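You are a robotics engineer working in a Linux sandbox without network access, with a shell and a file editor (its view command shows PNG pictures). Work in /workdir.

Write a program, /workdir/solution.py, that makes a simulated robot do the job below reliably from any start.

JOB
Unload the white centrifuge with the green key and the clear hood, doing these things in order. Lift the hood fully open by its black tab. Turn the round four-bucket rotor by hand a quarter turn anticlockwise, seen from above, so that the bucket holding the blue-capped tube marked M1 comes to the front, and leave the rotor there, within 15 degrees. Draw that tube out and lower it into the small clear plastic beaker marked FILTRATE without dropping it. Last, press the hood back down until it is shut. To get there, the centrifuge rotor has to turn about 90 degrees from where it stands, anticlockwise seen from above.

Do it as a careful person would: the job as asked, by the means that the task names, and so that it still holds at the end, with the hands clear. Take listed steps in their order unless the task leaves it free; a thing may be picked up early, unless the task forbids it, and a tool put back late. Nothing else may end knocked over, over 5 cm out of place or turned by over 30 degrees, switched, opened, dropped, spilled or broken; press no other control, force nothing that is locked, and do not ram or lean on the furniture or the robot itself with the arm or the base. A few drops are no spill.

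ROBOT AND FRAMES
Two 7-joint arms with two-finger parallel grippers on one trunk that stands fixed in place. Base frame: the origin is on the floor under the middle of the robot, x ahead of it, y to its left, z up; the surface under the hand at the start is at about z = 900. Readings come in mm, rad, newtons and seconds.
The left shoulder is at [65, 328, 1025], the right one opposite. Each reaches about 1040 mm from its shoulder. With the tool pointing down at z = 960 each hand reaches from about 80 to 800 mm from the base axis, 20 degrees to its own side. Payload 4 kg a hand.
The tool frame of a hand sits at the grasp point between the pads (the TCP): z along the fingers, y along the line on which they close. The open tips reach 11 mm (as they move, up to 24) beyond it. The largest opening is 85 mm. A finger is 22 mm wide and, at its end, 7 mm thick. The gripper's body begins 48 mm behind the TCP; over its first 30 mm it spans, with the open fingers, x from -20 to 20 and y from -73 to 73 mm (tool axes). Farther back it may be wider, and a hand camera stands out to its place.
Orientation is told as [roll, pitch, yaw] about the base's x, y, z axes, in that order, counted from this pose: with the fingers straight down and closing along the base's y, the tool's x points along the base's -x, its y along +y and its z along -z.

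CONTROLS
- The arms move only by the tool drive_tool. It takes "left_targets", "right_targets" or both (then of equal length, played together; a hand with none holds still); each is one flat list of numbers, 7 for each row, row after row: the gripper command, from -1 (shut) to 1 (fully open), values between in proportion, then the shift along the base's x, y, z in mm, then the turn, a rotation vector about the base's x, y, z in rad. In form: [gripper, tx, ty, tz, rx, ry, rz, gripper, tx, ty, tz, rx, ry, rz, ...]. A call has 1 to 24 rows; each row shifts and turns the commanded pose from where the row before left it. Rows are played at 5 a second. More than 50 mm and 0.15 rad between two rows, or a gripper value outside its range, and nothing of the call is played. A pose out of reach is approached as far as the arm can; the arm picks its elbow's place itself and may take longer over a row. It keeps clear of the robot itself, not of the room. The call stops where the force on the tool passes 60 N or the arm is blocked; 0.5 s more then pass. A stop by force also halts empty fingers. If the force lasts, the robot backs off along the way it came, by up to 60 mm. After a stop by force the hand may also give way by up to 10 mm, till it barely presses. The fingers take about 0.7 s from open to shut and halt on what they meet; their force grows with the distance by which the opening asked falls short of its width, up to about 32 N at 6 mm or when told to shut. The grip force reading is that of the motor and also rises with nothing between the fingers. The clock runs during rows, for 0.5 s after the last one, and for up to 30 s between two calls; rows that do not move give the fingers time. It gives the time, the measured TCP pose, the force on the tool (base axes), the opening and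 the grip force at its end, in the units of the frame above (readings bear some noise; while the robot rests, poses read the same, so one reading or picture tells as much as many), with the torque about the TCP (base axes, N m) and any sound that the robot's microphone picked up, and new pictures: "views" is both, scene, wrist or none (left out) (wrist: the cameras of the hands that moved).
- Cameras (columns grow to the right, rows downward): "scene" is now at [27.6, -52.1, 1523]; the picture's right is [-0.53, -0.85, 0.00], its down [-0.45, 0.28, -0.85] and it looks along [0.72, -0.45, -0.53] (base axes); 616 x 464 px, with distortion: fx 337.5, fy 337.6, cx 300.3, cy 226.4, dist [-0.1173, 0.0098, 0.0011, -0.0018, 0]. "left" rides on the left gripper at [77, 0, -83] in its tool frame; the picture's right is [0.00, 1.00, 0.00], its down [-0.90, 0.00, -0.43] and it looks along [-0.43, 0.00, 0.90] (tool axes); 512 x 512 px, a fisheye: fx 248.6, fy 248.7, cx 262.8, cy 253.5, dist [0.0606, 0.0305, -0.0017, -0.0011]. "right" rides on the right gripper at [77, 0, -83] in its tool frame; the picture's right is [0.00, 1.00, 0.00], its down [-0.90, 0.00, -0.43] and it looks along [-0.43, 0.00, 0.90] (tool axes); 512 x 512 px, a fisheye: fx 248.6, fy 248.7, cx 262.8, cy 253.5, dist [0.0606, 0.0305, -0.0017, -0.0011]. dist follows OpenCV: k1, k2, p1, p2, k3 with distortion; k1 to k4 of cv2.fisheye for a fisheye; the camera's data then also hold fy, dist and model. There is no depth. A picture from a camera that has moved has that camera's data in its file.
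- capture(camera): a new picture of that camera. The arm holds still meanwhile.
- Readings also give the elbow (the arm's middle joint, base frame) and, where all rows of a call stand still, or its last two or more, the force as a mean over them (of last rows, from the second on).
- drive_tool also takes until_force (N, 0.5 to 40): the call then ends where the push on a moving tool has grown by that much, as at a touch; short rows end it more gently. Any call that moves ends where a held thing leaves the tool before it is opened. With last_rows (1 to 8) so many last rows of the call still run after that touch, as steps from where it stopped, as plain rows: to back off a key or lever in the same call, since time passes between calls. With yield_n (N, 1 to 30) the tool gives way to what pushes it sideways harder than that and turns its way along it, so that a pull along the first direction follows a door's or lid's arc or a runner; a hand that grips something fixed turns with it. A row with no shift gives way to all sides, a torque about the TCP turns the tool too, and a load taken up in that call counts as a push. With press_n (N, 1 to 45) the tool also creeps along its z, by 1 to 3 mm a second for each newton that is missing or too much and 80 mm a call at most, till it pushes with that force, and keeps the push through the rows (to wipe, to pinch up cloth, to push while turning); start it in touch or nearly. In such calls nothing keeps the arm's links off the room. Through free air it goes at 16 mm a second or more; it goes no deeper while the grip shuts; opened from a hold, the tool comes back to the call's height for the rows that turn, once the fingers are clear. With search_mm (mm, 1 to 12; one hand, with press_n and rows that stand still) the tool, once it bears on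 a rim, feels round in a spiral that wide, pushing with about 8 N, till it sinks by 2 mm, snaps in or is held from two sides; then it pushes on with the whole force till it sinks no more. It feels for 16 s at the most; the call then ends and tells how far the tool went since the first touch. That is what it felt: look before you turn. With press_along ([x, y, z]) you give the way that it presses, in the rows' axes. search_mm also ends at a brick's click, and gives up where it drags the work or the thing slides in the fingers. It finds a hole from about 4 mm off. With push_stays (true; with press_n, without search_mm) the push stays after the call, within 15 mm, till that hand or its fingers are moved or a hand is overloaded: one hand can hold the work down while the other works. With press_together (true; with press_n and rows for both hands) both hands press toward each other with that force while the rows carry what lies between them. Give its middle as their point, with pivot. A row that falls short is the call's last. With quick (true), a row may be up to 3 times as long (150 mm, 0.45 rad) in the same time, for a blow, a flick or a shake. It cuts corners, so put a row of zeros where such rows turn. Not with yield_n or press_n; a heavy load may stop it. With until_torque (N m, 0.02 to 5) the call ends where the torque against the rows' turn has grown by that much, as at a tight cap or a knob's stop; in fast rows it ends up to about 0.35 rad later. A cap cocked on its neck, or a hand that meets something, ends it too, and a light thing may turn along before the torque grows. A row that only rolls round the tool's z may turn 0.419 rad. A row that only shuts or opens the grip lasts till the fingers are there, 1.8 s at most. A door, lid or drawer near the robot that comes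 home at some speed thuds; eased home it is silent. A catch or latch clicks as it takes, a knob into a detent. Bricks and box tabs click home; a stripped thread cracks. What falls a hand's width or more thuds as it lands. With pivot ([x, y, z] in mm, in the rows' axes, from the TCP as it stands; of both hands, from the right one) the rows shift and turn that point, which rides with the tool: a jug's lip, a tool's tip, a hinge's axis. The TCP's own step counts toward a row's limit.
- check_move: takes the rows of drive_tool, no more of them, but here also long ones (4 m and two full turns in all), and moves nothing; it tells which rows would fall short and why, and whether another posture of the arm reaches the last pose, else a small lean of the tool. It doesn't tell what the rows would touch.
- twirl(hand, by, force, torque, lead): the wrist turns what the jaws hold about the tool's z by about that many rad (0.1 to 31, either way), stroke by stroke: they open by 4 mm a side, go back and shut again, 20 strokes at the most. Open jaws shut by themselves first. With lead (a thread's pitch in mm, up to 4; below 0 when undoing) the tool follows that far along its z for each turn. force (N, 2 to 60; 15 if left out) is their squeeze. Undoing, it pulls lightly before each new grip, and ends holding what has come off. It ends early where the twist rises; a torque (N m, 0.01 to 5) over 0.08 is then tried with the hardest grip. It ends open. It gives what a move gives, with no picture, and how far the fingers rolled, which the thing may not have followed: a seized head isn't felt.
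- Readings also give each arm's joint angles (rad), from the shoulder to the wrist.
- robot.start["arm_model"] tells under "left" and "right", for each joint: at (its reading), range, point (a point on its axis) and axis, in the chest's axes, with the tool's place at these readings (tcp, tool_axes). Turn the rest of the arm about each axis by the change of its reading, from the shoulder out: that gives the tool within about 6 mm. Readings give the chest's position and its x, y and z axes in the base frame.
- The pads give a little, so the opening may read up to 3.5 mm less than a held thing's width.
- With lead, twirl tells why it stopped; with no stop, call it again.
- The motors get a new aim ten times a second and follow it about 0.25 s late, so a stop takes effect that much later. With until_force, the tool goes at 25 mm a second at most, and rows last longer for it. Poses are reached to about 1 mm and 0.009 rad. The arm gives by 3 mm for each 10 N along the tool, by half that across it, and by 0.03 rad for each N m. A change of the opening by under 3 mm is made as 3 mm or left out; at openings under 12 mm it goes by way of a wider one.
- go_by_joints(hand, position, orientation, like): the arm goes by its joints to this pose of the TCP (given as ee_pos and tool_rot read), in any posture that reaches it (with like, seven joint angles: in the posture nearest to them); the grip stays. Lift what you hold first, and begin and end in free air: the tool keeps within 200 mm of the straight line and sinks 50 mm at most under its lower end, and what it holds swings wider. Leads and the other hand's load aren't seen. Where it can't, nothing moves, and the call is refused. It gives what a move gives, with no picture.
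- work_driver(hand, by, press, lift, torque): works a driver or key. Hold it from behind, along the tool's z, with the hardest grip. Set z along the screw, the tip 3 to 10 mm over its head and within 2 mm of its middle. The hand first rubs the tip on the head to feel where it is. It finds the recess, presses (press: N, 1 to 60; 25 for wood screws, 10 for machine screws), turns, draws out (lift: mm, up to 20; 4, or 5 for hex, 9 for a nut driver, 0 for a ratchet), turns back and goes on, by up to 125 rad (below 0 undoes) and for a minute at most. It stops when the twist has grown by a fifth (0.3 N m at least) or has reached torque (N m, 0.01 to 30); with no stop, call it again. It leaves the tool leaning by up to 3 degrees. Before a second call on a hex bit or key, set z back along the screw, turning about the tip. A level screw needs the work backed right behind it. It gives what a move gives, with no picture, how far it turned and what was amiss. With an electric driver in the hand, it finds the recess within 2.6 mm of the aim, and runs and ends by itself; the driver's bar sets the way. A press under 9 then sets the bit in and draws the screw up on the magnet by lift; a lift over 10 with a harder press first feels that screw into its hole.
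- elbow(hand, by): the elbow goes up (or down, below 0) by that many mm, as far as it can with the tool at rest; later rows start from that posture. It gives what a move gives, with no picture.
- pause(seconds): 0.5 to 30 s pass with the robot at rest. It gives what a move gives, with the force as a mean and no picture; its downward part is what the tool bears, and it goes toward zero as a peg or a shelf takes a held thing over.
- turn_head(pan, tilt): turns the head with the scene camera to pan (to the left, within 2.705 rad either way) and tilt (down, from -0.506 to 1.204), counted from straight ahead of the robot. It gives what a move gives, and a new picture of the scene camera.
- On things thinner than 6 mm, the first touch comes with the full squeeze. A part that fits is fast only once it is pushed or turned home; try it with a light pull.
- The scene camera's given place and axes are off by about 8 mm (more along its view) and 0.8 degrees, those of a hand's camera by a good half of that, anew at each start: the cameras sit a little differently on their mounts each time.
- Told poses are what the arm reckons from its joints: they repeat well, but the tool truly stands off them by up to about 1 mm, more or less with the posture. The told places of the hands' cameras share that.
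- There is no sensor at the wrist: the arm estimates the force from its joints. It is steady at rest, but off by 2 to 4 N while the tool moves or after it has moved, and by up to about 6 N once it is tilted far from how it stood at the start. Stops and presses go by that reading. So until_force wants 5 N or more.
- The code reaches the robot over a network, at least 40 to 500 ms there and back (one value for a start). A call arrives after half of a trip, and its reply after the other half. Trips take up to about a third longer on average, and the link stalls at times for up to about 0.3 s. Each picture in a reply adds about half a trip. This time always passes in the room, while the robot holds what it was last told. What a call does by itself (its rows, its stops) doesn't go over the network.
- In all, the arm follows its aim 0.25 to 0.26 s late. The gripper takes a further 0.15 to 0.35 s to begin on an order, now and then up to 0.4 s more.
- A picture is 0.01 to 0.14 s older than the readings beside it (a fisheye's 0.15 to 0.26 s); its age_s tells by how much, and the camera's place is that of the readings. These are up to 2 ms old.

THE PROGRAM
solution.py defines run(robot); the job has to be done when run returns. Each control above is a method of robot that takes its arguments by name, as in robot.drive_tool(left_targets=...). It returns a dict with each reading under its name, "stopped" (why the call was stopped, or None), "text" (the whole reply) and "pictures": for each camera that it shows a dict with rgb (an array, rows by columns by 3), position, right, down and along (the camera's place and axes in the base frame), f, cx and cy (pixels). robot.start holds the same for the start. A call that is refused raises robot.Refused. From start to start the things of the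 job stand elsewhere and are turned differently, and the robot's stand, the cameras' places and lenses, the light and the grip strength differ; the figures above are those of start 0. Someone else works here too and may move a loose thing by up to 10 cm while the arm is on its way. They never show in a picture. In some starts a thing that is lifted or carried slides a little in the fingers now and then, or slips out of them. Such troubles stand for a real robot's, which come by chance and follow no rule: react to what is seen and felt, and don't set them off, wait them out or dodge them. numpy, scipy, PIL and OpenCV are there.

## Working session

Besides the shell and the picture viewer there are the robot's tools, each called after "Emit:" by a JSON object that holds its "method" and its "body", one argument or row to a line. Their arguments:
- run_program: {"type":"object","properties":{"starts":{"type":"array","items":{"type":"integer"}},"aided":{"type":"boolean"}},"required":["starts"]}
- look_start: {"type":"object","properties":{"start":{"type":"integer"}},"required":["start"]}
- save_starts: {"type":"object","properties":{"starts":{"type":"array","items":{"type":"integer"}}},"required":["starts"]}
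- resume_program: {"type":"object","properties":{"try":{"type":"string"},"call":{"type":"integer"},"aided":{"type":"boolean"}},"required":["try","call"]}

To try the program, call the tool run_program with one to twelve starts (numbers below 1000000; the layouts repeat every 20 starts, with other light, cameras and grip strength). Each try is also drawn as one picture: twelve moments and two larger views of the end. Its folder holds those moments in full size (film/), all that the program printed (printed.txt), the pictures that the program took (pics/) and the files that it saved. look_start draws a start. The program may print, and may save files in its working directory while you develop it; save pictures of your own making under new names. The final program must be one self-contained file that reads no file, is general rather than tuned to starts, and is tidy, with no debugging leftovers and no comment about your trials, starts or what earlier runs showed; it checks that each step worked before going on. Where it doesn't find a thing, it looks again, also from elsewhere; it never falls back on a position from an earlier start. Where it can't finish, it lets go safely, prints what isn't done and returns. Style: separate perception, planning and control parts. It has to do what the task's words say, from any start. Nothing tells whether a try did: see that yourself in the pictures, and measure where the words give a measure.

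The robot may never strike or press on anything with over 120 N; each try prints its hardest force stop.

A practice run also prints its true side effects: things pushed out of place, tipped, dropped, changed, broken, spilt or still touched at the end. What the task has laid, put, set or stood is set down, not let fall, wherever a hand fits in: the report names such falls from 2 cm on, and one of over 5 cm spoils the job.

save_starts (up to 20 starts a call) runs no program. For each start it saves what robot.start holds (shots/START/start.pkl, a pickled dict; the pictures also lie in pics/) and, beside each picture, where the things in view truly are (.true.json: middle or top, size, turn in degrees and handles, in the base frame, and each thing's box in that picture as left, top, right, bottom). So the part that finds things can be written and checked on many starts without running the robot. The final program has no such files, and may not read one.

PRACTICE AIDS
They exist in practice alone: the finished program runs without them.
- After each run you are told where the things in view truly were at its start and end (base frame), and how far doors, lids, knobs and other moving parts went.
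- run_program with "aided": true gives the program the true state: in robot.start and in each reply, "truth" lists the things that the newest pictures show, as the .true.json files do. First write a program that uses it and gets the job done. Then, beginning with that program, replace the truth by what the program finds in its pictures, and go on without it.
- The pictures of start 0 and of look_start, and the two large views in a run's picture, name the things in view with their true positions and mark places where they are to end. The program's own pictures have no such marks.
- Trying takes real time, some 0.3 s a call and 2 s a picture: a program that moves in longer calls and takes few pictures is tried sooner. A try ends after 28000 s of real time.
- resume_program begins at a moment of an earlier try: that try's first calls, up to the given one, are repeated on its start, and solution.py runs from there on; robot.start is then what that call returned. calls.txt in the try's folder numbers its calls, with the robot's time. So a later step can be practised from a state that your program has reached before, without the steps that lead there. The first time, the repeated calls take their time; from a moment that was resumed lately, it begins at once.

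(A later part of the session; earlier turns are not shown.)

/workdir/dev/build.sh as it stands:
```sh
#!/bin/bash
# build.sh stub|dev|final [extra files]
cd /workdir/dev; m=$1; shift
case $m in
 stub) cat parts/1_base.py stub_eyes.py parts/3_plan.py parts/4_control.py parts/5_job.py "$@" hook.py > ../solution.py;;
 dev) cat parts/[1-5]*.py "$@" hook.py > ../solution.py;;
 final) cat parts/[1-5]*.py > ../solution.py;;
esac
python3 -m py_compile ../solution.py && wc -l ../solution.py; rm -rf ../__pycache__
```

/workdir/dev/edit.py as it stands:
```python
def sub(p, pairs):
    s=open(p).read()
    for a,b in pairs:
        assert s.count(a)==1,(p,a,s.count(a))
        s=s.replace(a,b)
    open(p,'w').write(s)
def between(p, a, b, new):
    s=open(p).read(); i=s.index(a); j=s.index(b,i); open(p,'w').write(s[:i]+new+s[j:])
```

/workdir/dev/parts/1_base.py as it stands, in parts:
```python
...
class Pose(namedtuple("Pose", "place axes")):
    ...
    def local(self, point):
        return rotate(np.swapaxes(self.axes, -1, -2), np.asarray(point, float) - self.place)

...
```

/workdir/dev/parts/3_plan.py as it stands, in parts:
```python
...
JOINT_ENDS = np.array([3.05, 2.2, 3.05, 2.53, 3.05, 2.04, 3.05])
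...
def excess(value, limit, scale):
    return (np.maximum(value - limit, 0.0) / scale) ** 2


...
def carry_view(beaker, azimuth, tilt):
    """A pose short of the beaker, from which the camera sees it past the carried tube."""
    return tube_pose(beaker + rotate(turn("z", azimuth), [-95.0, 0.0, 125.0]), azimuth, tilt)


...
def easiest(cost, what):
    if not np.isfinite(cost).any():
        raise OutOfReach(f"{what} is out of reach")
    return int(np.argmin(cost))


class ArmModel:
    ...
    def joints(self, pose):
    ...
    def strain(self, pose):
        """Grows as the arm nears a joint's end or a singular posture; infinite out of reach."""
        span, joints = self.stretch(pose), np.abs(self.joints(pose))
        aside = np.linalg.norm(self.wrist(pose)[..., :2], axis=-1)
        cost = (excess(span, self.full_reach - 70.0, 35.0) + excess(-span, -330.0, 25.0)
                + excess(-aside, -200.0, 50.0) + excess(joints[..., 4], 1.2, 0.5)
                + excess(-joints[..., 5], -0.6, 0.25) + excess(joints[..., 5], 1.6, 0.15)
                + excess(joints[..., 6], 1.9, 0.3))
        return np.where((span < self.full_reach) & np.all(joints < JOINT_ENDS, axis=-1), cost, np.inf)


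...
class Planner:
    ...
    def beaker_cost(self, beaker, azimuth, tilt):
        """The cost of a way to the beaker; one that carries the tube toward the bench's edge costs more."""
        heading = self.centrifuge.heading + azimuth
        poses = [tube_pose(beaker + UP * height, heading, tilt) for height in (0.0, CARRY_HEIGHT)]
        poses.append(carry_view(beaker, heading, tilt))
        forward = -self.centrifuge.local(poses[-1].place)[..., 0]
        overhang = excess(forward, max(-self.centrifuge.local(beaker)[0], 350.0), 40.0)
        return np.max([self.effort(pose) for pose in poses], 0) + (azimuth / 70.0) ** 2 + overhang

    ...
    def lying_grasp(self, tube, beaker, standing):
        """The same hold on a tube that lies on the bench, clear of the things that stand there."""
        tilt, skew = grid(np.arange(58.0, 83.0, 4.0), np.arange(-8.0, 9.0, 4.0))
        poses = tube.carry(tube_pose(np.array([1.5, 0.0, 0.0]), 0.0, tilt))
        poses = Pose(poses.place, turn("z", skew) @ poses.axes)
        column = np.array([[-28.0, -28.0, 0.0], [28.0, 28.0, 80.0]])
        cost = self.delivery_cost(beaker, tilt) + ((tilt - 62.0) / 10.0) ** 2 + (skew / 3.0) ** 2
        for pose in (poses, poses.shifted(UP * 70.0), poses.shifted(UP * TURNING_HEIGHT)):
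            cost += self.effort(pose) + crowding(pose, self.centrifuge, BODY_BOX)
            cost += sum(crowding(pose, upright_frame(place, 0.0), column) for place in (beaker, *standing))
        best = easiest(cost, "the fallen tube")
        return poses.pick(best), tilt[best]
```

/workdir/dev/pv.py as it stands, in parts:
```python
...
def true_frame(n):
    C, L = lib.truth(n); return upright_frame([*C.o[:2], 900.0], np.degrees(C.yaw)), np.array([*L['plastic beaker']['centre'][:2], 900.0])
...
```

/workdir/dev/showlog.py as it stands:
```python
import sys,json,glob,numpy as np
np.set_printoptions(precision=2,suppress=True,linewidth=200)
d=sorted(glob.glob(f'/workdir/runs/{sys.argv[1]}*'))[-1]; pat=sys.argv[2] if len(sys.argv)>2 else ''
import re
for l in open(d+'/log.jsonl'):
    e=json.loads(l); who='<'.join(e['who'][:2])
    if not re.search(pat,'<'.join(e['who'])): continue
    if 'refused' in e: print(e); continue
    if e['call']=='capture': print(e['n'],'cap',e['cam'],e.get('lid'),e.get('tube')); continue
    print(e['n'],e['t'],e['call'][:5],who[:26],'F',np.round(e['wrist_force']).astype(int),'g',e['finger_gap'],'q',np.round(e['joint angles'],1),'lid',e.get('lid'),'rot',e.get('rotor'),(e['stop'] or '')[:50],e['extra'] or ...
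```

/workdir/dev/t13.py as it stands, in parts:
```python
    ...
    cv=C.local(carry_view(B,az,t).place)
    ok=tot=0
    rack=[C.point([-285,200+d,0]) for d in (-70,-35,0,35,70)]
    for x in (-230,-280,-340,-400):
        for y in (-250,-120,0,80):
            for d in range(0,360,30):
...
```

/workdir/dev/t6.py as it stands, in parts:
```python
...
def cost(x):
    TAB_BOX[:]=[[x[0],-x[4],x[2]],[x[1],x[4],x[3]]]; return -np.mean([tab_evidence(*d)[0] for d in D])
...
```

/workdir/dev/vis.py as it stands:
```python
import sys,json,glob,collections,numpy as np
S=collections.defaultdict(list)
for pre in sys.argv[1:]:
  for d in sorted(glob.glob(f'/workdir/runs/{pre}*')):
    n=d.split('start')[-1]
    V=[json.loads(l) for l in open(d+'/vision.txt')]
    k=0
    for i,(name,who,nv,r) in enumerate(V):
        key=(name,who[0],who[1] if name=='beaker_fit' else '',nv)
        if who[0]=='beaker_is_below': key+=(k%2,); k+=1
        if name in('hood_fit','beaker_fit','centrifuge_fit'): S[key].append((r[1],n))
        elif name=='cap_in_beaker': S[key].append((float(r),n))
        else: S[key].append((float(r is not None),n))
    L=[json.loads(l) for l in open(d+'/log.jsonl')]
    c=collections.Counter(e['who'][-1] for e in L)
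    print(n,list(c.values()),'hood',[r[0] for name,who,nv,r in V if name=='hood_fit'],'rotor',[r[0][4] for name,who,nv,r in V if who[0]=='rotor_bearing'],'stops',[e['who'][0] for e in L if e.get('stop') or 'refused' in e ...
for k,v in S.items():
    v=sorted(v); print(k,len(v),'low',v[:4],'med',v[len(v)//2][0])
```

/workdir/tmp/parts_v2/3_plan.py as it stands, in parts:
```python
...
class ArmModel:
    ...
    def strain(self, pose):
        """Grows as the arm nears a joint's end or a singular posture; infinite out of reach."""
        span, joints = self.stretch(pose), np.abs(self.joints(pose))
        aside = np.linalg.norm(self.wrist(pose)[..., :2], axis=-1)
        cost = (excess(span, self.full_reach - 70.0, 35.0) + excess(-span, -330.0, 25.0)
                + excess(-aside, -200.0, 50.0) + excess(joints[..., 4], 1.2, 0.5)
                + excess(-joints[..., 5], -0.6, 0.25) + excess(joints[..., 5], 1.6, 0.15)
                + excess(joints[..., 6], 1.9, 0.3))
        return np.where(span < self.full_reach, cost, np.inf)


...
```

```bash
cd /workdir/dev; python3 - <<'E'
from edit import *
p='parts/3_plan.py'
sub(p,[('np.where((span < self.full_reach) & np.all(joints < JOINT_ENDS, axis=-1), cost, np.inf)','np.where(span < self.full_reach, cost, np.inf)'),
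('''        best = easiest(cost, "the fallen tube")''','''            cost[np.any(np.abs(self.arm.joints(pose)) > JOINT_ENDS, axis=-1)] = np.inf
        best = easiest(cost, "the fallen tube")''')])
sub('t13.py',[("    ok=tot=0\n","""    ok=tot=0
    azs=np.arange(-100.,101,5); c=P.beaker_cost(B,azs,t); fw=-C.local(carry_view(B,C.heading+azs,t).place)[:,0]; c0=c-excess(fw,max(-C.local(B)[0],350),40.)
    out=['old az',azs[np.argmin(c0)],round(c0.min(),1),round(fw[np.argmin(c0)]),'new cost',round(c0[np.argmin(c)],1),'sh',C.local(P.arm.shoulder)[:2]]
""")])
E
./build.sh final; python3 t13.py | sed 's/np.float64//g'; python3 - <<'E'
import json,glob,numpy as np
from pv import *
for n in (2,3,7,12,18,19):
    T={}
    for g in glob.glob(f'/workdir/shots/{n}/pics/*.true.json')+glob.glob(f'/workdir/shots/{n+20}/pics/*.true.json'):
        d=json.load(open(g)); d=d if isinstance(d,list) else d.get('things',d)
        for t in d: T.setdefault(t['name'],t)
    C,B=true_frame(n)
    print(n,[(k,C.local(t['centre']).round().tolist(),t.get('size')) for k,t in T.items() if not any(w in k for w in ('centrifuge','drawer','door','beaker','tube rack'))])
E
```

```text
1368 ../solution.py
0 right ['old az', (-15.0), (0.0), 476, 'new cost', (1.7), 'sh', array([-599.6, -321. ])] reach 90.0 cap 0/26 beaker [-379.  -142.8] az 90.0 carry [-379.  -243.6] lying 125 168 sweep 4
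1 left ['old az', (-45.0), (0.5), 432, 'new cost', (1.3), 'sh', array([-649.1,  311.1])] reach 90.0 cap 0/30 beaker [-359.2 -319.6] az -80.0 carry [-377.  -218.7] lying 108 192 sweep 4
2 left ['old az', (0.0), (0.0), 352, 'new cost', (0.0), 'sh', array([-649.1,   11.2])] reach 90.0 cap 0/26 beaker [-251.  -306.2] az 0.0 carry [-351.8 -306.2] lying 127 168 sweep 5
3 left ['old az', (0.0), (0.0), 388, 'new cost', (0.3), 'sh', array([-599.6,   60.7])] reach 90.0 cap 0/26 beaker [-287.1 -357.8] az -40.0 carry [-364.3 -293. ] lying 149 192 sweep 5
4 right ['old az', (30.0), (0.2), 352, 'new cost', (0.2), 'sh', array([-599.7, -321.1])] reach 90.0 cap 0/26 beaker [-264.5 -343.7] az 30.0 carry [-351.8 -394.1] lying 149 192 sweep 4
5 right ['old az', (0.0), (0.0), 372, 'new cost', (0.1), 'sh', array([-599.8, -321.2])] reach 90.0 cap 0/26 beaker [-271.5  -66.5] az -25.0 carry [-362.9  -23.9] lying 118 156 sweep 4
6 right ['old az', (-40.0), (0.5), 412, 'new cost', (1.1), 'sh', array([-599.6, -320.9])] reach 90.0 cap 0/26 beaker [-334.5 -263.8] az 70.0 carry [-368.9 -358.5] lying 116 156 sweep 4
7 left ['old az', (-10.0), (0.0), 396, 'new cost', (0.8), 'sh', array([-815.1,   99.9])] reach 90.0 cap -5/38 beaker [-292. -375.] az -60.0 carry [-344.8 -283.6] lying 112 192 sweep 5
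8 left ['old az', (20.0), (0.1), 472, 'new cost', (1.3), 'sh', array([-814.9,   99.8])] reach 90.0 cap -5/38 beaker [-373.   12.] az -75.0 carry [-400.3  113.9] lying 76 168 sweep 5
9 right ['old az', (-15.0), (0.0), 397, 'new cost', (0.7), 'sh', array([-599.5, -321. ])] reach 90.0 cap 0/26 beaker [-299.8 -195.2] az 60.0 carry [-350.2 -282.5] lying 115 168 sweep 4
10 right ['old az', (-55.0), (1.2), 436, 'new cost', (1.7), 'sh', array([-599.6, -321. ])] reach 90.0 cap 10/22 beaker [-379.  -304.1] az 70.0 carry [-412.9 -397.2] lying 130 168 sweep 4
11 right ['old az', (0.0), (0.0), 394, 'new cost', (0.5), 'sh', array([-598.8, -371.4])] reach 90.0 cap 10/26 beaker [-292.7   21.2] az 45.0 carry [-364.   -50.1] lying 113 144 sweep 4
12 left ['old az', (0.0), (0.0), 496, 'new cost', (1.3), 'sh', array([-815.1,  200.1])] reach 88.0 cap -10/42 beaker [-389. -300.] az -80.0 carry [-407.6 -194.6] lying 88 180 sweep 5
13 right ['old az', (-15.0), (0.1), 380, 'new cost', (0.3), 'sh', array([-599.6, -321.2])] reach 90.0 cap 0/26 beaker [-282.1 -211.4] az -40.0 carry [-359.4 -146.6] lying 118 168 sweep 4
14 left ['old az', (5.0), (0.1), 512, 'new cost', (1.6), 'sh', array([-864.9,  200.2])] reach 78.0 cap -5/50 beaker [-403. -177.] az -85.0 carry [-412.6  -67.6] lying 59 180 sweep 4
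15 right ['old az', (0.0), (0.0), 388, 'new cost', (0.3), 'sh', array([-599.5, -321. ])] reach 90.0 cap 0/26 beaker [-287.1  -38.2] az -35.0 carry [-369.7   19.6] lying 121 156 sweep 4
16 right ['old az', (-15.0), (0.0), 463, 'new cost', (1.3), 'sh', array([-599.6, -321.2])] reach 90.0 cap 10/22 beaker [-367.7 -168.3] az 80.0 carry [-384.9 -266. ] lying 121 168 sweep 4
17 left ['old az', (0.0), (0.0), 497, 'new cost', (1.5), 'sh', array([-649.3,  311.1])] reach 90.0 cap 0/30 beaker [-394.6  -80.6] az -85.0 carry [-403.5   21.4] lying 85 168 sweep 4
18 left ['old az', (0.0), (0.0), 464, 'new cost', (1.3), 'sh', array([-599.6,   60.9])] reach 90.0 cap 0/26 beaker [-363.5 -387.5] az -80.0 carry [-381.  -288.2] lying 151 192 sweep 5
19 left ['old az', (15.0), (0.0), 360, 'new cost', (0.0), 'sh', array([-865.1,  249.9])] reach 75.5 cap -10/50 beaker [-254.   10.] az 15.0 carry [-360.   -18.4] lying 59 168 sweep 4
2 [('water bath start key', [-163.0, 341.0, 59.0], None), ('water bath temp dial', [-173.0, 410.0, 61.0], None), ('microfibre cloth', [-322.0, 519.0, 1.0], None), ('water bath hood', [-23.0, 441.0, 161.0], None)]
3 [('water bath start key', [-163.0, 340.0, 59.0], None), ('water bath temp dial', [-173.0, 409.0, 61.0], None), ('water bath hood', [-24.0, 440.0, 161.0], None), ('microfibre cloth', [-322.0, 519.0, 1.0], None), ('water bath', [-45.0, 440.0, 81.0], [300.0, 320.0, 160.0])]
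7 [('filter pump switch', [-114.0, -500.0, 65.0], None), ('water bath start key', [-163.0, 340.0, 59.0], None)]
12 [('water bath start key', [-163.0, 340.0, 59.0], None), ('water bath temp dial', [-173.0, 410.0, 61.0], None), ('filter pump switch', [-114.0, -500.0, 65.0], None), ('microfibre cloth', [-323.0, 519.0, 1.0], None)]
18 [('water bath start key', [-163.0, 340.0, 59.0], None), ('water bath temp dial', [-173.0, 409.0, 61.0], None), ('water bath hood', [-24.0, 440.0, 161.0], None), ('microfibre cloth', [-322.0, 519.0, 1.0], None), ('water bath', [-45.0, 440.0, 81.0], [300.0, 320.0, 160.0])]
19 [('microfibre cloth', [-323.0, 519.0, 1.0], None), ('water bath start key', [-163.0, 340.0, 59.0], None), ('water bath temp dial', [-173.0, 410.0, 61.0], None)]
```

```bash
cd /workdir/dev; sed -i 's/max(-self.centrifuge.local(beaker)\[0\], 350.0)/max(-self.centrifuge.local(beaker)[0], 400.0)/' parts/3_plan.py; sed -i 's/\[0\],350)/[0],400)/' t13.py; ./build.sh final; python3 t13.py | sed 's/np.float64//g' | cut -c1-20,90-220; ./build.sh dev
```

```text
1368 ../solution.py
0 right ['old az', ( reach 90.0 cap 10/22 beaker [-379.  -142.8] az 80.0 carry [-396.2 -240.5] lying 125 168 sweep 4
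1 left ['old az', (-reach 90.0 cap 0/30 beaker [-359.2 -319.6] az -60.0 carry [-410.4 -230.9] lying 108 192 sweep 4
2 left ['old az', (0ach 90.0 cap 0/26 beaker [-251.  -306.2] az 0.0 carry [-351.8 -306.2] lying 127 168 sweep 5
3 left ['old az', (0ach 90.0 cap 0/26 beaker [-287.1 -357.8] az 0.0 carry [-387.9 -357.8] lying 149 192 sweep 5
4 right ['old az', (reach 90.0 cap 0/26 beaker [-264.5 -343.7] az 30.0 carry [-351.8 -394.1] lying 149 192 sweep 4
5 right ['old az', (each 90.0 cap 0/26 beaker [-271.5  -66.5] az 0.0 carry [-372.3  -66.5] lying 118 156 sweep 4
6 right ['old az', ( reach 90.0 cap 10/22 beaker [-334.5 -263.8] az -40.0 carry [-410.4 -200. ] lying 116 156 sweep 4
7 left ['old az', (-each 90.0 cap 0/42 beaker [-292. -375.] az -5.0 carry [-398.6 -365.7] lying 112 192 sweep 5
8 left ['old az', (2each 90.0 cap -5/38 beaker [-373.   12.] az -65.0 carry [-417.6  107.6] lying 76 168 sweep 5
9 right ['old az', ( reach 90.0 cap 0/26 beaker [-299.8 -195.2] az -15.0 carry [-397.2 -169.1] lying 115 168 sweep 4
10 right ['old az', ] reach 90.0 cap 10/22 beaker [-379.  -304.1] az 65.0 carry [-420.9 -393.9] lying 130 168 sweep 4
11 right ['old az', reach 90.0 cap -0/30 beaker [-292.7   21.2] az 0.0 carry [-395.2   21.2] lying 113 144 sweep 4
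12 left ['old az', (each 88.0 cap -10/42 beaker [-389. -300.] az -80.0 carry [-407.6 -194.6] lying 88 180 sweep 5
13 right ['old az', ] reach 90.0 cap 0/26 beaker [-282.1 -211.4] az -15.0 carry [-379.5 -185.3] lying 118 168 sweep 4
14 left ['old az', (each 78.0 cap -5/50 beaker [-403. -177.] az -85.0 carry [-412.6  -67.6] lying 59 180 sweep 4
15 right ['old az', reach 90.0 cap 0/26 beaker [-287.1  -38.2] az 0.0 carry [-387.9  -38.2] lying 121 156 sweep 4
16 right ['old az', ] reach 90.0 cap 10/22 beaker [-367.7 -168.3] az 75.0 carry [-393.4 -264.1] lying 121 168 sweep 4
17 left ['old az', (each 90.0 cap 0/30 beaker [-394.6  -80.6] az -80.0 carry [-412.4   20.3] lying 85 168 sweep 4
18 left ['old az', (each 90.0 cap -0/22 beaker [-363.5 -387.5] az -60.0 carry [-413.  -301.6] lying 151 192 sweep 5
19 left ['old az', (reach 75.5 cap -10/50 beaker [-254.   10.] az 15.0 carry [-360.   -18.4] lying 59 168 sweep 4
1421 ../solution.py
```

Emit:
{"method": "run_program", "body": {
  "starts": [80,88,92,94,97,98]
}}

```text
start 80: the program ran to its end; ended at 288 s after 140 calls; force stops 0; side effects: none; picture: runs/018_start80/film.png
truly, at the start (base frame, mm): centrifuge lid middle [709.0, -525.0, 1047.0], turned to -0.0 degrees (shut 0.0, open 88.0); centrifuge rotor middle [711.0, -527.0, 996.0], turned to -0.0 degrees (shut 0.0, open 360.0); centrifuge tube middle [745.0, -493.0, 1031.0], turned 45.0 degrees; plastic beaker middle [342.0, -360.0, 935.0], turned 8.0 degrees; centrifuge start key middle [567.0, -468.0, 963.0], slid to -0.0 (shut 0.0, open 3.0); centrifuge tube middle [602.0, -233.0, 941.0], turned -141.0 degrees; centrifuge tube middle [634.0, -200.0, 941.0], turned -131.0 degrees; tube rack middle [651.0, -184.0, 915.0],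 turned -135.0 degrees; mud bench third unit top drawer middle [398.0, -468.0, 768.0], slid to 0.0 (shut 0.0, open 400.0); centrifuge tube middle [667.0, -168.0, 941.0], turned -133.0 degrees; centrifuge middle [686.0, -502.0, 968.0], turned -135.0 degrees
truly, at the end (base frame, mm): centrifuge lid middle [709.0, -525.0, 1047.0], turned to -0.0 degrees (shut 0.0, open 88.0); centrifuge rotor middle [710.0, -527.0, 996.0], turned to 86.2 degrees (shut 0.0, open 360.0); centrifuge tube middle [344.0, -364.0, 941.0], turned -160.0 degrees; plastic beaker middle [343.0, -362.0, 935.0], turned 7.0 degrees; centrifuge start key middle [567.0, -468.0, 963.0], slid to -0.0 (shut 0.0, open 3.0); centrifuge tube middle [602.0, -233.0, 941.0], turned -141.0 degrees; centrifuge tube middle [634.0, -200.0, 941.0], turned -131.0 degrees; centrifuge middle [686.0, -502.0, 968.0], turned -135.0 degrees; centrifuge tube middle [667.0, -168.0, 941.0], turned -133.0 degrees; tube rack middle [651.0, -184.0, 915.0], turned -135.0 degrees; water bath start key middle [836.0, -171.0, 959.0], slid to -0.0 (shut 0.0, open 3.0); mud bench third unit top drawer middle [398.0, -468.0, 768.0], slid to 0.0 (shut 0.0, open 400.0)
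truly, parts that move: centrifuge lid turns from 0 (shut) to 88 (open) degrees: -0 at the start, -0 to 86.7 on the way, -0 at the end; centrifuge rotor turns from 0 (shut) to 360 (open) degrees: -0 at the start, -2 to 86.5 on the way, 86.2 at the end; centrifuge start key slides from 0 (shut) to 3 (open) mm: -0 at the start, -0 to -0 on the way, -0 at the end; mud bench third unit top drawer slides from 0 (shut) to 400 (open) mm: 0 at the start, 0 to 0 on the way, 0 at the end; water bath start key slides from 0 (shut) to 3 (open) mm: -0 at the start, -0 to -0 on the way, -0 at the end; filter vent valve turns from 0 (shut) to 90 (open) degrees: 90 at the start, 90 to 90 on the way, 90 at the end; water bath temp dial turns from 0 (shut) to 180 (open) degrees: 0 at the start, 0 to 0 on the way, 0 at the end; water bath hood turns from 0 (shut) to 88 (open) degrees: -0 at the start, -0 to -0 on the way, -0 at the end
Done.

start 88: the program ran to its end; ended at 269 s after 128 calls; force stops 0; side effects: none; picture: runs/018_start88/film.png
truly, at the start (base frame, mm): centrifuge lid middle [873.0, 230.0, 1047.0], turned to -0.0 degrees (shut 0.0, open 88.0); centrifuge rotor middle [875.0, 230.0, 996.0], turned to -0.0 degrees (shut 0.0, open 360.0); centrifuge tube middle [875.0, 278.0, 1031.0], turned 90.0 degrees; plastic beaker middle [502.0, 242.0, 935.0], turned 162.0 degrees; centrifuge tube middle [590.0, 361.0, 941.0], turned -96.0 degrees; centrifuge tube middle [590.0, 407.0, 941.0], turned -86.0 degrees; centrifuge tube middle [590.0, 453.0, 941.0], turned -88.0 degrees; tube rack middle [590.0, 430.0, 915.0], turned -90.0 degrees; filter pump switch middle [761.0, -270.0, 965.0], turned to 0.0 degrees (shut 0.0, open 90.0); centrifuge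 start key middle [732.0, 170.0, 963.0], slid to -0.0 (shut 0.0, open 3.0); water bath start key middle [712.0, 570.0, 959.0], slid to -0.0 (shut 0.0, open 3.0)
truly, at the end (base frame, mm): centrifuge lid middle [872.0, 229.0, 1047.0], turned to -0.0 degrees (shut 0.0, open 88.0); centrifuge rotor middle [874.0, 229.0, 996.0], turned to 87.0 degrees (shut 0.0, open 360.0); centrifuge tube middle [502.0, 244.0, 941.0], turned 115.0 degrees; plastic beaker middle [502.0, 242.0, 935.0], turned 162.0 degrees; centrifuge start key middle [730.0, 170.0, 963.0], slid to -0.0 (shut 0.0, open 3.0); centrifuge tube middle [590.0, 361.0, 941.0], turned -96.0 degrees; centrifuge tube middle [590.0, 407.0, 941.0], turned -86.0 degrees; centrifuge middle [839.0, 229.0, 968.0], turned -90.0 degrees; centrifuge tube middle [590.0, 453.0, 941.0], turned -88.0 degrees; tube rack middle [590.0, 430.0, 915.0], turned -90.0 degrees; water bath start key middle [712.0, 570.0, 959.0], slid to -0.0 (shut 0.0, open 3.0); filter pump switch middle [761.0, -270.0, 965.0], turned to 0.0 degrees (shut 0.0, open 90.0); mud bench third unit top drawer middle [612.0, 50.0, 768.0], slid to 0.0 (shut 0.0, open 400.0)
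truly, parts that move: centrifuge lid turns from 0 (shut) to 88 (open) degrees: -0 at the start, -0 to 87.3 on the way, -0 at the end; centrifuge rotor turns from 0 (shut) to 360 (open) degrees: -0 at the start, -0 to 87.3 on the way, 87 at the end; filter pump switch turns from 0 (shut) to 90 (open) degrees: 0 at the start, 0 to 0 on the way, 0 at the end; centrifuge start key slides from 0 (shut) to 3 (open) mm: -0 at the start, -0 to -0 on the way, -0 at the end; water bath start key slides from 0 (shut) to 3 (open) mm: -0 at the start, -0 to -0 on the way, -0 at the end; mud bench third unit top drawer slides from 0 (shut) to 400 (open) mm: 0 at the start, 0 to 0 on the way, 0 at the end; filter vent valve turns from 0 (shut) to 90 (open) degrees: 90 at the start, 90 to 90 on the way, 90 at the end; water bath temp dial turns from 0 (shut) to 180 (open) degrees: 0 at the start, 0 to 0 on the way, 0 at the end
Done.

start 92: the program ran to its end; ended at 259 s after 120 calls; force stops 0; side effects: none; picture: runs/018_start92/film.png
truly, at the start (base frame, mm): centrifuge lid middle [873.0, 130.0, 1047.0], turned to -0.0 degrees (shut 0.0, open 88.0); centrifuge rotor middle [875.0, 130.0, 996.0], turned to -0.0 degrees (shut 0.0, open 360.0); centrifuge tube middle [875.0, 178.0, 1031.0], turned 90.0 degrees; plastic beaker middle [486.0, -170.0, 935.0], turned -85.0 degrees; centrifuge tube middle [590.0, 353.0, 941.0], turned -88.0 degrees; centrifuge tube middle [590.0, 307.0, 941.0], turned -86.0 degrees; centrifuge tube middle [590.0, 261.0, 941.0], turned -96.0 degrees; tube rack middle [590.0, 330.0, 915.0], turned -90.0 degrees; water bath start key middle [712.0, 470.0, 959.0], slid to -0.0 (shut 0.0, open 3.0); water bath temp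 dial middle [702.0, 540.0, 961.0], turned to 0.0 degrees (shut 0.0, open 180.0); filter pump switch middle [761.0, -370.0, 965.0], turned to 0.0 degrees (shut 0.0, open 90.0); microfibre cloth middle [552.0, 649.0, 901.0], its own corners [[411.0, 819.0, 866.0], [412.0, 496.0, 862.0], [706.0, 487.0, 903.0], [710.0, 805.0, 905.0]], 96% lying open
truly, at the end (base frame, mm): centrifuge lid middle [872.0, 129.0, 1047.0], turned to -0.0 degrees (shut 0.0, open 88.0); centrifuge rotor middle [874.0, 129.0, 996.0], turned to 89.4 degrees (shut 0.0, open 360.0); centrifuge tube middle [485.0, -169.0, 941.0], turned 114.0 degrees; plastic beaker middle [485.0, -169.0, 935.0], turned -84.0 degrees; centrifuge start key middle [731.0, 70.0, 963.0], slid to -0.0 (shut 0.0, open 3.0); centrifuge tube middle [590.0, 261.0, 941.0], turned -96.0 degrees; centrifuge tube middle [590.0, 307.0, 941.0], turned -86.0 degrees; centrifuge middle [839.0, 129.0, 968.0], turned -90.0 degrees; centrifuge tube middle [590.0, 353.0, 941.0], turned -88.0 degrees; tube rack middle [590.0, 330.0, 915.0], turned -90.0 degrees; water bath start key middle [712.0, 470.0, 959.0], slid to -0.0 (shut 0.0, open 3.0); mud bench third unit top drawer middle [612.0, -50.0, 768.0], slid to 0.0 (shut 0.0, open 400.0)
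truly, parts that move: centrifuge lid turns from 0 (shut) to 88 (open) degrees: -0 at the start, -0 to 86.9 on the way, -0 at the end; centrifuge rotor turns from 0 (shut) to 360 (open) degrees: -0 at the start, -0.3 to 89.4 on the way, 89.4 at the end; water bath start key slides from 0 (shut) to 3 (open) mm: -0 at the start, -0 to -0 on the way, -0 at the end; water bath temp dial turns from 0 (shut) to 180 (open) degrees: 0 at the start, 0 to 0 on the way, 0 at the end; filter pump switch turns from 0 (shut) to 90 (open) degrees: 0 at the start, 0 to 0 on the way, 0 at the end; centrifuge start key slides from 0 (shut) to 3 (open) mm: -0 at the start, -0 to -0 on the way, -0 at the end; mud bench third unit top drawer slides from 0 (shut) to 400 (open) mm: 0 at the start, 0 to 0 on the way, 0 at the end; water bath hood turns from 0 (shut) to 88 (open) degrees: -0 at the start, -0 to -0 on the way, -0 at the end
Done.

start 94: the program ran to its end; ended at 294 s after 137 calls; force stops 0; side effects: none; picture: runs/018_start94/film.png
truly, at the start (base frame, mm): centrifuge lid middle [923.0, 130.0, 1047.0], turned to -0.0 degrees (shut 0.0, open 88.0); centrifuge rotor middle [925.0, 130.0, 996.0], turned to -0.0 degrees (shut 0.0, open 360.0); centrifuge tube middle [925.0, 178.0, 1031.0], turned 90.0 degrees; plastic beaker middle [522.0, -47.0, 935.0], turned 37.0 degrees; centrifuge tube middle [640.0, 353.0, 941.0], turned -88.0 degrees; centrifuge tube middle [640.0, 307.0, 941.0], turned -86.0 degrees; centrifuge tube middle [640.0, 261.0, 941.0], turned -96.0 degrees; tube rack middle [640.0, 330.0, 915.0], turned -90.0 degrees; water bath start key middle [762.0, 470.0, 959.0], slid to -0.0 (shut 0.0, open 3.0)
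truly, at the end (base frame, mm): centrifuge lid middle [923.0, 130.0, 1047.0], turned to -0.0 degrees (shut 0.0, open 88.0); centrifuge rotor middle [925.0, 130.0, 996.0], turned to 91.1 degrees (shut 0.0, open 360.0); centrifuge tube middle [524.0, -46.0, 941.0], turned 96.0 degrees; plastic beaker middle [521.0, -47.0, 935.0], turned 37.0 degrees; centrifuge start key middle [781.0, 70.0, 963.0], slid to -0.0 (shut 0.0, open 3.0); centrifuge tube middle [640.0, 261.0, 941.0], turned -96.0 degrees; centrifuge tube middle [640.0, 307.0, 941.0], turned -86.0 degrees; centrifuge middle [890.0, 130.0, 968.0], turned -90.0 degrees; centrifuge tube middle [640.0, 353.0, 941.0], turned -88.0 degrees; tube rack middle [640.0, 330.0, 915.0], turned -90.0 degrees; water bath start key middle [762.0, 470.0, 959.0], slid to -0.0 (shut 0.0, open 3.0); mud bench third unit top drawer middle [662.0, -50.0, 768.0], slid to 0.0 (shut 0.0, open 400.0)
truly, parts that move: centrifuge lid turns from 0 (shut) to 88 (open) degrees: -0 at the start, -0 to 86.1 on the way, -0 at the end; centrifuge rotor turns from 0 (shut) to 360 (open) degrees: -0 at the start, -0 to 91.1 on the way, 91.1 at the end; water bath start key slides from 0 (shut) to 3 (open) mm: -0 at the start, -0 to -0 on the way, -0 at the end; centrifuge start key slides from 0 (shut) to 3 (open) mm: -0 at the start, -0 to -0 on the way, -0 at the end; mud bench third unit top drawer slides from 0 (shut) to 400 (open) mm: 0 at the start, 0 to 0 on the way, 0 at the end; filter vent valve turns from 0 (shut) to 90 (open) degrees: 90 at the start, 90 to 90 on the way, 90 at the end; water bath temp dial turns from 0 (shut) to 180 (open) degrees: 0 at the start, 0 to 0 on the way, 0 at the end; water bath hood turns from 0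 (shut) to 88 (open) degrees: -0 at the start, -0 to -0 on the way, -0 at the end
Done.

start 97: the program ran to its end; ended at 266 s after 120 calls; force stops 0; side effects: none; picture: runs/018_start97/film.png
truly, at the start (base frame, mm): centrifuge lid middle [737.0, 568.0, 1047.0], turned to -0.0 degrees (shut 0.0, open 88.0); centrifuge rotor middle [739.0, 569.0, 996.0], turned to -0.0 degrees (shut 0.0, open 360.0); centrifuge tube middle [705.0, 603.0, 1031.0], turned 135.0 degrees; plastic beaker middle [517.0, 233.0, 935.0], turned -121.0 degrees; centrifuge tube middle [445.0, 460.0, 941.0], turned -51.0 degrees; centrifuge tube middle [412.0, 493.0, 941.0], turned -41.0 degrees; centrifuge tube middle [380.0, 525.0, 941.0], turned -43.0 degrees; tube rack middle [396.0, 509.0, 915.0], turned -45.0 degrees; centrifuge start key middle [680.0, 425.0, 963.0], slid to -0.0 (shut 0.0, open 3.0); water bath start key middle [384.0, 695.0, 959.0], slid to -0.0 (shut 0.0, open 3.0); water bath temp dial middle [327.0, 737.0, 961.0], turned to 0.0 degrees (shut 0.0, open 180.0)
truly, at the end (base frame, mm): centrifuge lid middle [737.0, 567.0, 1047.0], turned to -0.0 degrees (shut 0.0, open 88.0); centrifuge rotor middle [739.0, 569.0, 996.0], turned to 88.7 degrees (shut 0.0, open 360.0); centrifuge tube middle [518.0, 233.0, 941.0], turned 146.0 degrees; plastic beaker middle [517.0, 233.0, 935.0], turned -121.0 degrees; centrifuge start key middle [680.0, 425.0, 963.0], slid to -0.0 (shut 0.0, open 3.0); centrifuge tube middle [445.0, 460.0, 941.0], turned -51.0 degrees; centrifuge tube middle [412.0, 493.0, 941.0], turned -41.0 degrees; centrifuge middle [714.0, 544.0, 968.0], turned -45.0 degrees; centrifuge tube middle [380.0, 525.0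, 941.0], turned -43.0 degrees; tube rack middle [396.0, 509.0, 915.0], turned -45.0 degrees; water bath start key middle [384.0, 695.0, 959.0], slid to -0.0 (shut 0.0, open 3.0); mud bench third unit top drawer middle [680.0, 256.0, 768.0], slid to 0.0 (shut 0.0, open 400.0)
truly, parts that move: centrifuge lid turns from 0 (shut) to 88 (open) degrees: -0 at the start, -0 to 86.7 on the way, -0 at the end; centrifuge rotor turns from 0 (shut) to 360 (open) degrees: -0 at the start, -0.9 to 88.8 on the way, 88.7 at the end; centrifuge start key slides from 0 (shut) to 3 (open) mm: -0 at the start, -0 to -0 on the way, -0 at the end; water bath start key slides from 0 (shut) to 3 (open) mm: -0 at the start, -0 to -0 on the way, -0 at the end; water bath temp dial turns from 0 (shut) to 180 (open) degrees: 0 at the start, 0 to 0 on the way, 0 at the end; mud bench third unit top drawer slides from 0 (shut) to 400 (open) mm: 0 at the start, 0 to 0 on the way, 0 at the end; filter vent valve turns from 0 (shut) to 90 (open) degrees: 90 at the start, 90 to 90 on the way, 90 at the end; water bath hood turns from 0 (shut) to 88 (open) degrees: -0 at the start, -0 to -0 on the way, -0 at the end
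Done.

start 98: the program ran to its end; ended at 256 s after 124 calls; force stops 0; side effects: none; picture: runs/018_start98/film.png
truly, at the start (base frame, mm): centrifuge lid middle [525.0, 709.0, 1047.0], turned to -0.0 degrees (shut 0.0, open 88.0); centrifuge rotor middle [527.0, 711.0, 996.0], turned to -0.0 degrees (shut 0.0, open 360.0); centrifuge tube middle [493.0, 745.0, 1031.0], turned 135.0 degrees; plastic beaker middle [544.0, 180.0, 935.0], turned 84.0 degrees; centrifuge tube middle [168.0, 667.0, 941.0], turned -43.0 degrees; centrifuge tube middle [200.0, 634.0, 941.0], turned -41.0 degrees; centrifuge tube middle [233.0, 602.0, 941.0], turned -51.0 degrees; tube rack middle [184.0, 651.0, 915.0], turned -45.0 degrees; water bath start key middle [171.0, 836.0, 959.0], slid to -0.0 (shut 0.0, open 3.0); water bath temp dial middle [115.0, 878.0, 961.0], turned to 0.0 degrees (shut 0.0, open 180.0); centrifuge start key middle [468.0, 567.0, 963.0], slid to -0.0 (shut 0.0, open 3.0); water bath hood middle [199.0, 1005.0, 1061.0], turned to -0.0 degrees (shut 0.0, open 88.0); microfibre cloth middle [-68.0, 850.0, 901.0], its own corners [[-288.0, 870.0, 866.0], [-59.0, 642.0, 862.0], [155.0, 844.0, 903.0], [-67.0, 1071.0, 905.0]], 96% lying open; water bath middle [184.0, 990.0, 981.0], turned -45.0 degrees; centrifuge middle [502.0, 686.0, 968.0], turned -45.0 degrees
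truly, at the end (base frame, mm): centrifuge lid middle [525.0, 709.0, 1047.0], turned to -0.0 degrees (shut 0.0, open 88.0); centrifuge rotor middle [527.0, 711.0, 996.0], turned to 89.1 degrees (shut 0.0, open 360.0); centrifuge tube middle [545.0, 176.0, 941.0], turned 165.0 degrees; plastic beaker middle [544.0, 179.0, 935.0], turned 84.0 degrees; centrifuge start key middle [468.0, 567.0, 963.0], slid to -0.0 (shut 0.0, open 3.0); centrifuge tube middle [233.0, 602.0, 941.0], turned -51.0 degrees; centrifuge tube middle [200.0, 634.0, 941.0], turned -41.0 degrees; centrifuge tube middle [168.0, 667.0, 941.0], turned -43.0 degrees; centrifuge middle [502.0, 686.0, 968.0], turned -45.0 degrees; tube rack middle [184.0, 651.0, 915.0], turned -45.0 degrees; water bath start key middle [171.0, 836.0, 959.0], slid to -0.0 (shut 0.0, open 3.0); mud bench third unit top drawer middle [468.0, 398.0, 768.0], slid to 0.0 (shut 0.0, open 400.0)
truly, parts that move: centrifuge lid turns from 0 (shut) to 88 (open) degrees: -0 at the start, -0 to 86.5 on the way, -0 at the end; centrifuge rotor turns from 0 (shut) to 360 (open) degrees: -0 at the start, -0 to 89.1 on the way, 89.1 at the end; water bath start key slides from 0 (shut) to 3 (open) mm: -0 at the start, -0 to -0 on the way, -0 at the end; water bath temp dial turns from 0 (shut) to 180 (open) degrees: 0 at the start, 0 to 0 on the way, 0 at the end; centrifuge start key slides from 0 (shut) to 3 (open) mm: -0 at the start, -0 to -0 on the way, -0 at the end; water bath hood turns from 0 (shut) to 88 (open) degrees: -0 at the start, -0 to -0 on the way, -0 at the end; mud bench third unit top drawer slides from 0 (shut) to 400 (open) mm: 0 at the start, 0 to 0 on the way, 0 at the end; filter vent valve turns from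 0 (shut) to 90 (open) degrees: 90 at the start, 90 to 90 on the way, 90 at the end
Done.
```

```bash
cd /workdir/dev; sed -i "s/c=collections.Counter(e\['who'\]\[-1\] for e in L)/c=collections.Counter(e['who'][-2] if len(e['who'])>1 else '-' for e in L)/" vis.py; python3 vis.py 018 | cut -c1-260; python3 showlog.py 018_start80 'rotor|tube' | cut -c1-220 | tail -60
```

```text
80 [9, 40, 30, 26, 35] hood [74.0, 73.2, 78.8, 78.0, 77.2, 0.0, 0.0] rotor [90.1, 132.6, 176.6, 176.5, 176.2] stops ['lower_tube', 'press_shut']
88 [9, 38, 28, 26, 27] hood [72.4, 81.6, 78.4, 77.6, 0.0, 0.0] rotor [90.1, 135.5, 177.3, 177.3, 177.0] stops ['lower_tube', 'press_shut']
92 [9, 29, 28, 27, 27] hood [72.4, 78.8, 77.2, 0.0, 0.0] rotor [90.0, 131.8, 179.5, 179.5, 179.4] stops ['lower_tube', 'press_shut']
94 [9, 30, 28, 27, 43] hood [71.2, 77.6, 77.2, 60.8, 60.4, 0.0, 0.0] rotor [90.0, 130.4, -179.0, -178.9, 181.1] stops ['lower_tube', 'press_shut']
97 [9, 30, 28, 26, 27] hood [72.8, 78.0, 77.6, 0.0, 0.0] rotor [90.1, 131.5, 178.8, 178.8, 178.7] stops ['lower_tube', 'press_shut']
98 [9, 30, 32, 26, 27] hood [74.4, 78.0, 77.6, 0.0, 0.0] rotor [90.0, 135.4, 179.1, 179.0, 179.1] stops ['lower_tube', 'press_shut']
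('centrifuge_fit', 'spot_centrifuge', '', 1) 17 low [(0.0, '80'), (0.0, '88'), (0.07, '97'), (0.36, '88')] med 0.85
('centrifuge_fit', 'survey_centrifuge', '', 3) 12 low [(0.86, '92'), (0.87, '80'), (0.87, '94'), (0.87, '98')] med 0.88
('tube_bearing', 'survey_centrifuge', '', 1) 18 low [(1.0, '80'), (1.0, '80'), (1.0, '80'), (1.0, '88')] med 1.0
('centrifuge_fit', 'track_centrifuge', '', 1) 78 low [(0.85, '92'), (0.85, '92'), (0.85, '98'), (0.85, '98')] med 0.88
('hood_fit', 'measure_hood', '', 1) 25 low [(0.03, '88'), (0.04, '92'), (0.07, '80'), (0.1, '80')] med 0.19
('hood_fit', 'measure_hood', '', 4) 10 low [(0.1, '80'), (0.13, '80'), (0.14, '94'), (0.15, '80')] med 0.18
('tube_bearing', 'measure_rotor', '', 1) 42 low [(0.0, '80'), (0.0, '80'), (0.0, '80'), (0.0, '88')] med 1.0
('centrifuge_fit', 'rotor_bearing', '', 1) 30 low [(0.88, '98'), (0.88, '98'), (0.89, '80'), (0.89, '80')] med 0.89
('beaker_fit', 'spot_beaker', 'find_beaker', 1) 6 low [(0.98, '92'), (0.98, '94'), (1.0, '80'), (1.0, '88')] med 1.0
('beaker_fit', 'find_beaker', 'move_tube', 2) 6 low [(0.98, '92'), (0.99, '94'), (1.0, '80'), (1.0, '88')] med 1.0
('cap_in_beaker', 'move_tube', '', 1) 12 low [(0.0, '80'), (0.0, '88'), (0.0, '92'), (0.0, '94')] med 1.0
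('beaker_fit', 'spot_beaker', 'face_beaker', 1) 6 low [(0.97, '80'), (1.0, '88'), (1.0, '92'), (1.0, '94')] med 1.0
('beaker_fit', 'beaker_is_below', 'lower_tube', 1, 0) 6 low [(0.48, '94'), (0.56, '92'), (0.61, '80'), (0.64, '97')] med 0.64
('beaker_fit', 'beaker_is_below', 'lower_tube', 1, 1) 6 low [(0.96, '97'), (0.98, '98'), (1.0, '80'), (1.0, '88')] med 1.0
50 104.7 drive return_to_front<views_of_c F [-1  0 -2] g 85.2 q [ 0.4  0.1  0.1  1.6  0.6  1.2 -1.2] lid None rot None  
51 106.1 drive look_from<views_of_centrif F [-1  0 -2] g 85.2 q [ 0.4  0.1  0.1  1.6  0.6  1.2 -1.2] lid None rot None  
52 cap right None None
53 109.4 drive turn_bucket<turn_rotor F [-2  2 -2] g 52.4 q [ 0.1  0.7  0.2  0.9  0.5  1.2 -1.2] lid None rot None  
54 112.0 drive turn_bucket<turn_rotor F [0 0 0] g 52.4 q [ 0.1  0.7  0.2  1.   0.5  1.1 -1.2] lid None rot None  
55 113.4 drive turn_bucket<turn_rotor F [-4 -1  0] g 38.4 q [ 0.1  0.7  0.2  1.   0.5  1.2 -1.2] lid None rot None  
56 117.4 drive turn_bucket<turn_rotor F [-4 -3  1] g 38.4 q [-0.3  0.4 -0.2  1.5  0.3  0.6 -0.3] lid None rot None  
57 118.6 drive turn_bucket<turn_rotor F [-3  2 -1] g 52.4 q [-0.3  0.4 -0.2  1.5  0.3  0.6 -0.3] lid None rot None  
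58 121.4 drive turn_bucket<turn_rotor F [-2 -1 -2] g 52.4 q [-0.4  0.3 -0.2  1.5  0.2  0.7 -0.3] lid None rot None  
59 123.8 drive return_to_front<views_of_c F [-2 -1 -2] g 85.2 q [ 0.1  0.1 -0.2  1.6  0.7  1.2 -1.3] lid None rot None  
60 125.2 drive look_from<views_of_centrif F [-2 -1 -2] g 85.2 q [ 0.1  0.1 -0.2  1.5  0.7  1.2 -1.3] lid None rot None  
61 cap right None None
62 128.4 drive turn_bucket<turn_rotor F [-1  2 -1] g 52.4 q [ 0.1  0.7 -0.1  0.9  0.7  1.4 -1.5] lid None rot None  
63 131.0 drive turn_bucket<turn_rotor F [-2  0  0] g 52.4 q [ 0.   0.8 -0.1  0.9  0.7  1.4 -1.5] lid None rot None  
64 132.2 drive turn_bucket<turn_rotor F [-2  1  0] g 40.0 q [ 0.   0.8 -0.1  0.9  0.7  1.4 -1.5] lid None rot None  
65 136.2 drive turn_bucket<turn_rotor F [-1  2  0] g 39.7 q [-0.4  0.4 -0.4  1.6  0.6  0.6 -0.7] lid None rot None  
66 137.4 drive turn_bucket<turn_rotor F [-2 -2 -1] g 52.4 q [-0.4  0.4 -0.4  1.6  0.6  0.6 -0.7] lid None rot None  
67 140.2 drive turn_bucket<turn_rotor F [-2 -2 -1] g 52.7 q [-0.5  0.2 -0.4  1.6  0.5  0.8 -0.6] lid None rot None  
68 142.4 drive return_to_front<views_of_c F [-1 -1 -2] g 85.2 q [-0.1  0.1 -0.5  1.5  0.7  1.2 -1.3] lid None rot None  
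69 143.8 drive look_from<views_of_centrif F [-1 -1 -2] g 85.2 q [-0.1  0.1 -0.5  1.5  0.7  1.2 -1.3] lid None rot None  
70 cap right None None
71 145.4 drive return_to_front<beaker_gue F [-1 -1 -2] g 85.2 q [-0.1  0.1 -0.5  1.5  0.7  1.2 -1.3] lid None rot None  
72 cap scene None None
73 cap right None None
74 150.9 drive look_from<look_down_on F [-2 -2  0] g 85.2 q [-0.1 -0.3 -0.6  1.8  0.4  1.4 -1.3] lid None rot None  
75 cap right None None
76 153.2 drive look_from<look_down_on F [-1  1 -1] g 85.2 q [-0.1 -0.4 -0.5  1.9  0.3  1.5 -1.4] lid None rot None  
77 cap right None None
78 156.6 drive return_to_front<views_of_c F [ 0  1 -2] g 85.2 q [-0.1  0.1 -0.5  1.5  0.7  1.3 -1.3] lid None rot None  
79 158.0 drive look_from<views_of_centrif F [ 0  1 -2] g 85.2 q [-0.1  0.1 -0.5  1.5  0.7  1.2 -1.3] lid None rot None  
80 cap right None None
81 161.1 drive take_cap<draw_tube F [-3  0  0] g 45.3 q [-0.4  0.6 -0.5  1.   0.5  1.3 -0.6] lid None rot None  
82 163.8 drive take_cap<draw_tube F [-1  1  1] g 45.3 q [-0.4  0.6 -0.5  1.1  0.5  1.2 -0.6] lid None rot None  
83 165.8 drive take_cap<draw_tube F [-1  1  1] g 26.7 q [-0.4  0.6 -0.5  1.1  0.5  1.2 -0.6] lid None rot None  
84 169.2 drive take_cap<draw_tube F [-2  1 -2] g 26.7 q [-0.4  0.6 -0.5  0.8  0.5  1.4 -0.6] lid None rot None  
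85 172.2 drive draw_tube<move_tube F [-1 -2 -2] g 26.7 q [-0.4  0.4 -0.5  1.2  0.4  1.3 -0.7] lid None rot None  
86 176.0 drive look_from<face_beaker F [-2 -1  0] g 26.7 q [-0.7 -0.3  0.1  2.  -0.3  1.5  1.5] lid None rot None  
87 cap right None None
88 178.2 drive lower_tube<move_tube F [-2  0  0] g 26.7 q [-0.6 -0.2 -0.1  2.  -0.4  1.2  1.3] lid None rot None  
89 cap right None None
90 183.2 drive lower_tube<move_tube F [-2  0 -2] g 26.7 q [-0.6 -0.2 -0.1  2.2 -0.4  1.   1.4] lid None rot None  
91 cap right None None
92 186.4 drive lower_tube<move_tube F [-2 -2  1] g 26.7 q [-0.6 -0.1 -0.1  2.3 -0.5  0.9  1.4] lid None rot None stopped in row 12 (right hand): the force on the t 
93 188.1 drive move_tube<attempt F [-2 -2  0] g 32.5 q [-0.6 -0.1 -0.1  2.3 -0.5  0.9  1.4] lid None rot None  
94 190.9 drive move_tube<attempt F [-3 -3  0] g 32.5 q [-0.6 -0.2 -0.1  2.2 -0.4  1.   1.3] lid None rot None  
95 193.1 drive look_from<move_tube F [-2 -2 -1] g 84.9 q [-0.7 -0.3  0.2  2.  -0.3  1.5  1.5] lid None rot None  
96 cap right None None
97 197.5 drive return_to_front<views_of_c F [-1  1 -1] g 84.9 q [-1.8 -0.5 -1.5  1.5 -0.2  1.1 -0.5] lid None rot None  
98 203.7 go_by return_to_front<views_of_c F [ 0  0 -2] g 84.9 q [ 0.3  0.1 -0.   1.6  0.6  1.2 -1.2] lid None rot None  
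99 204.8 pause return_to_front<views_of_c F [ 0  0 -2] g 84.9 q [ 0.3  0.1 -0.   1.6  0.6  1.2 -1.2] lid None rot None  
100 206.2 drive look_from<views_of_centrif F [-1  0  0] g 84.9 q [ 0.3  0.1 -0.   1.6  0.6  1.2 -1.2] lid None rot None  
101 cap right None None
102 209.0 drive look_from<views_of_centrif F [ 0 -2 -1] g 84.9 q [ 0.3 -0.2  0.5  1.9  0.1  0.7  0. ] lid None rot None  
103 cap right None None
104 212.9 drive look_from<views_of_centrif F [-2  0 -2] g 84.9 q [ 0.5  0.6  0.2  1.   0.6  1.6 -1.6] lid None rot None  
105 cap right None None
```

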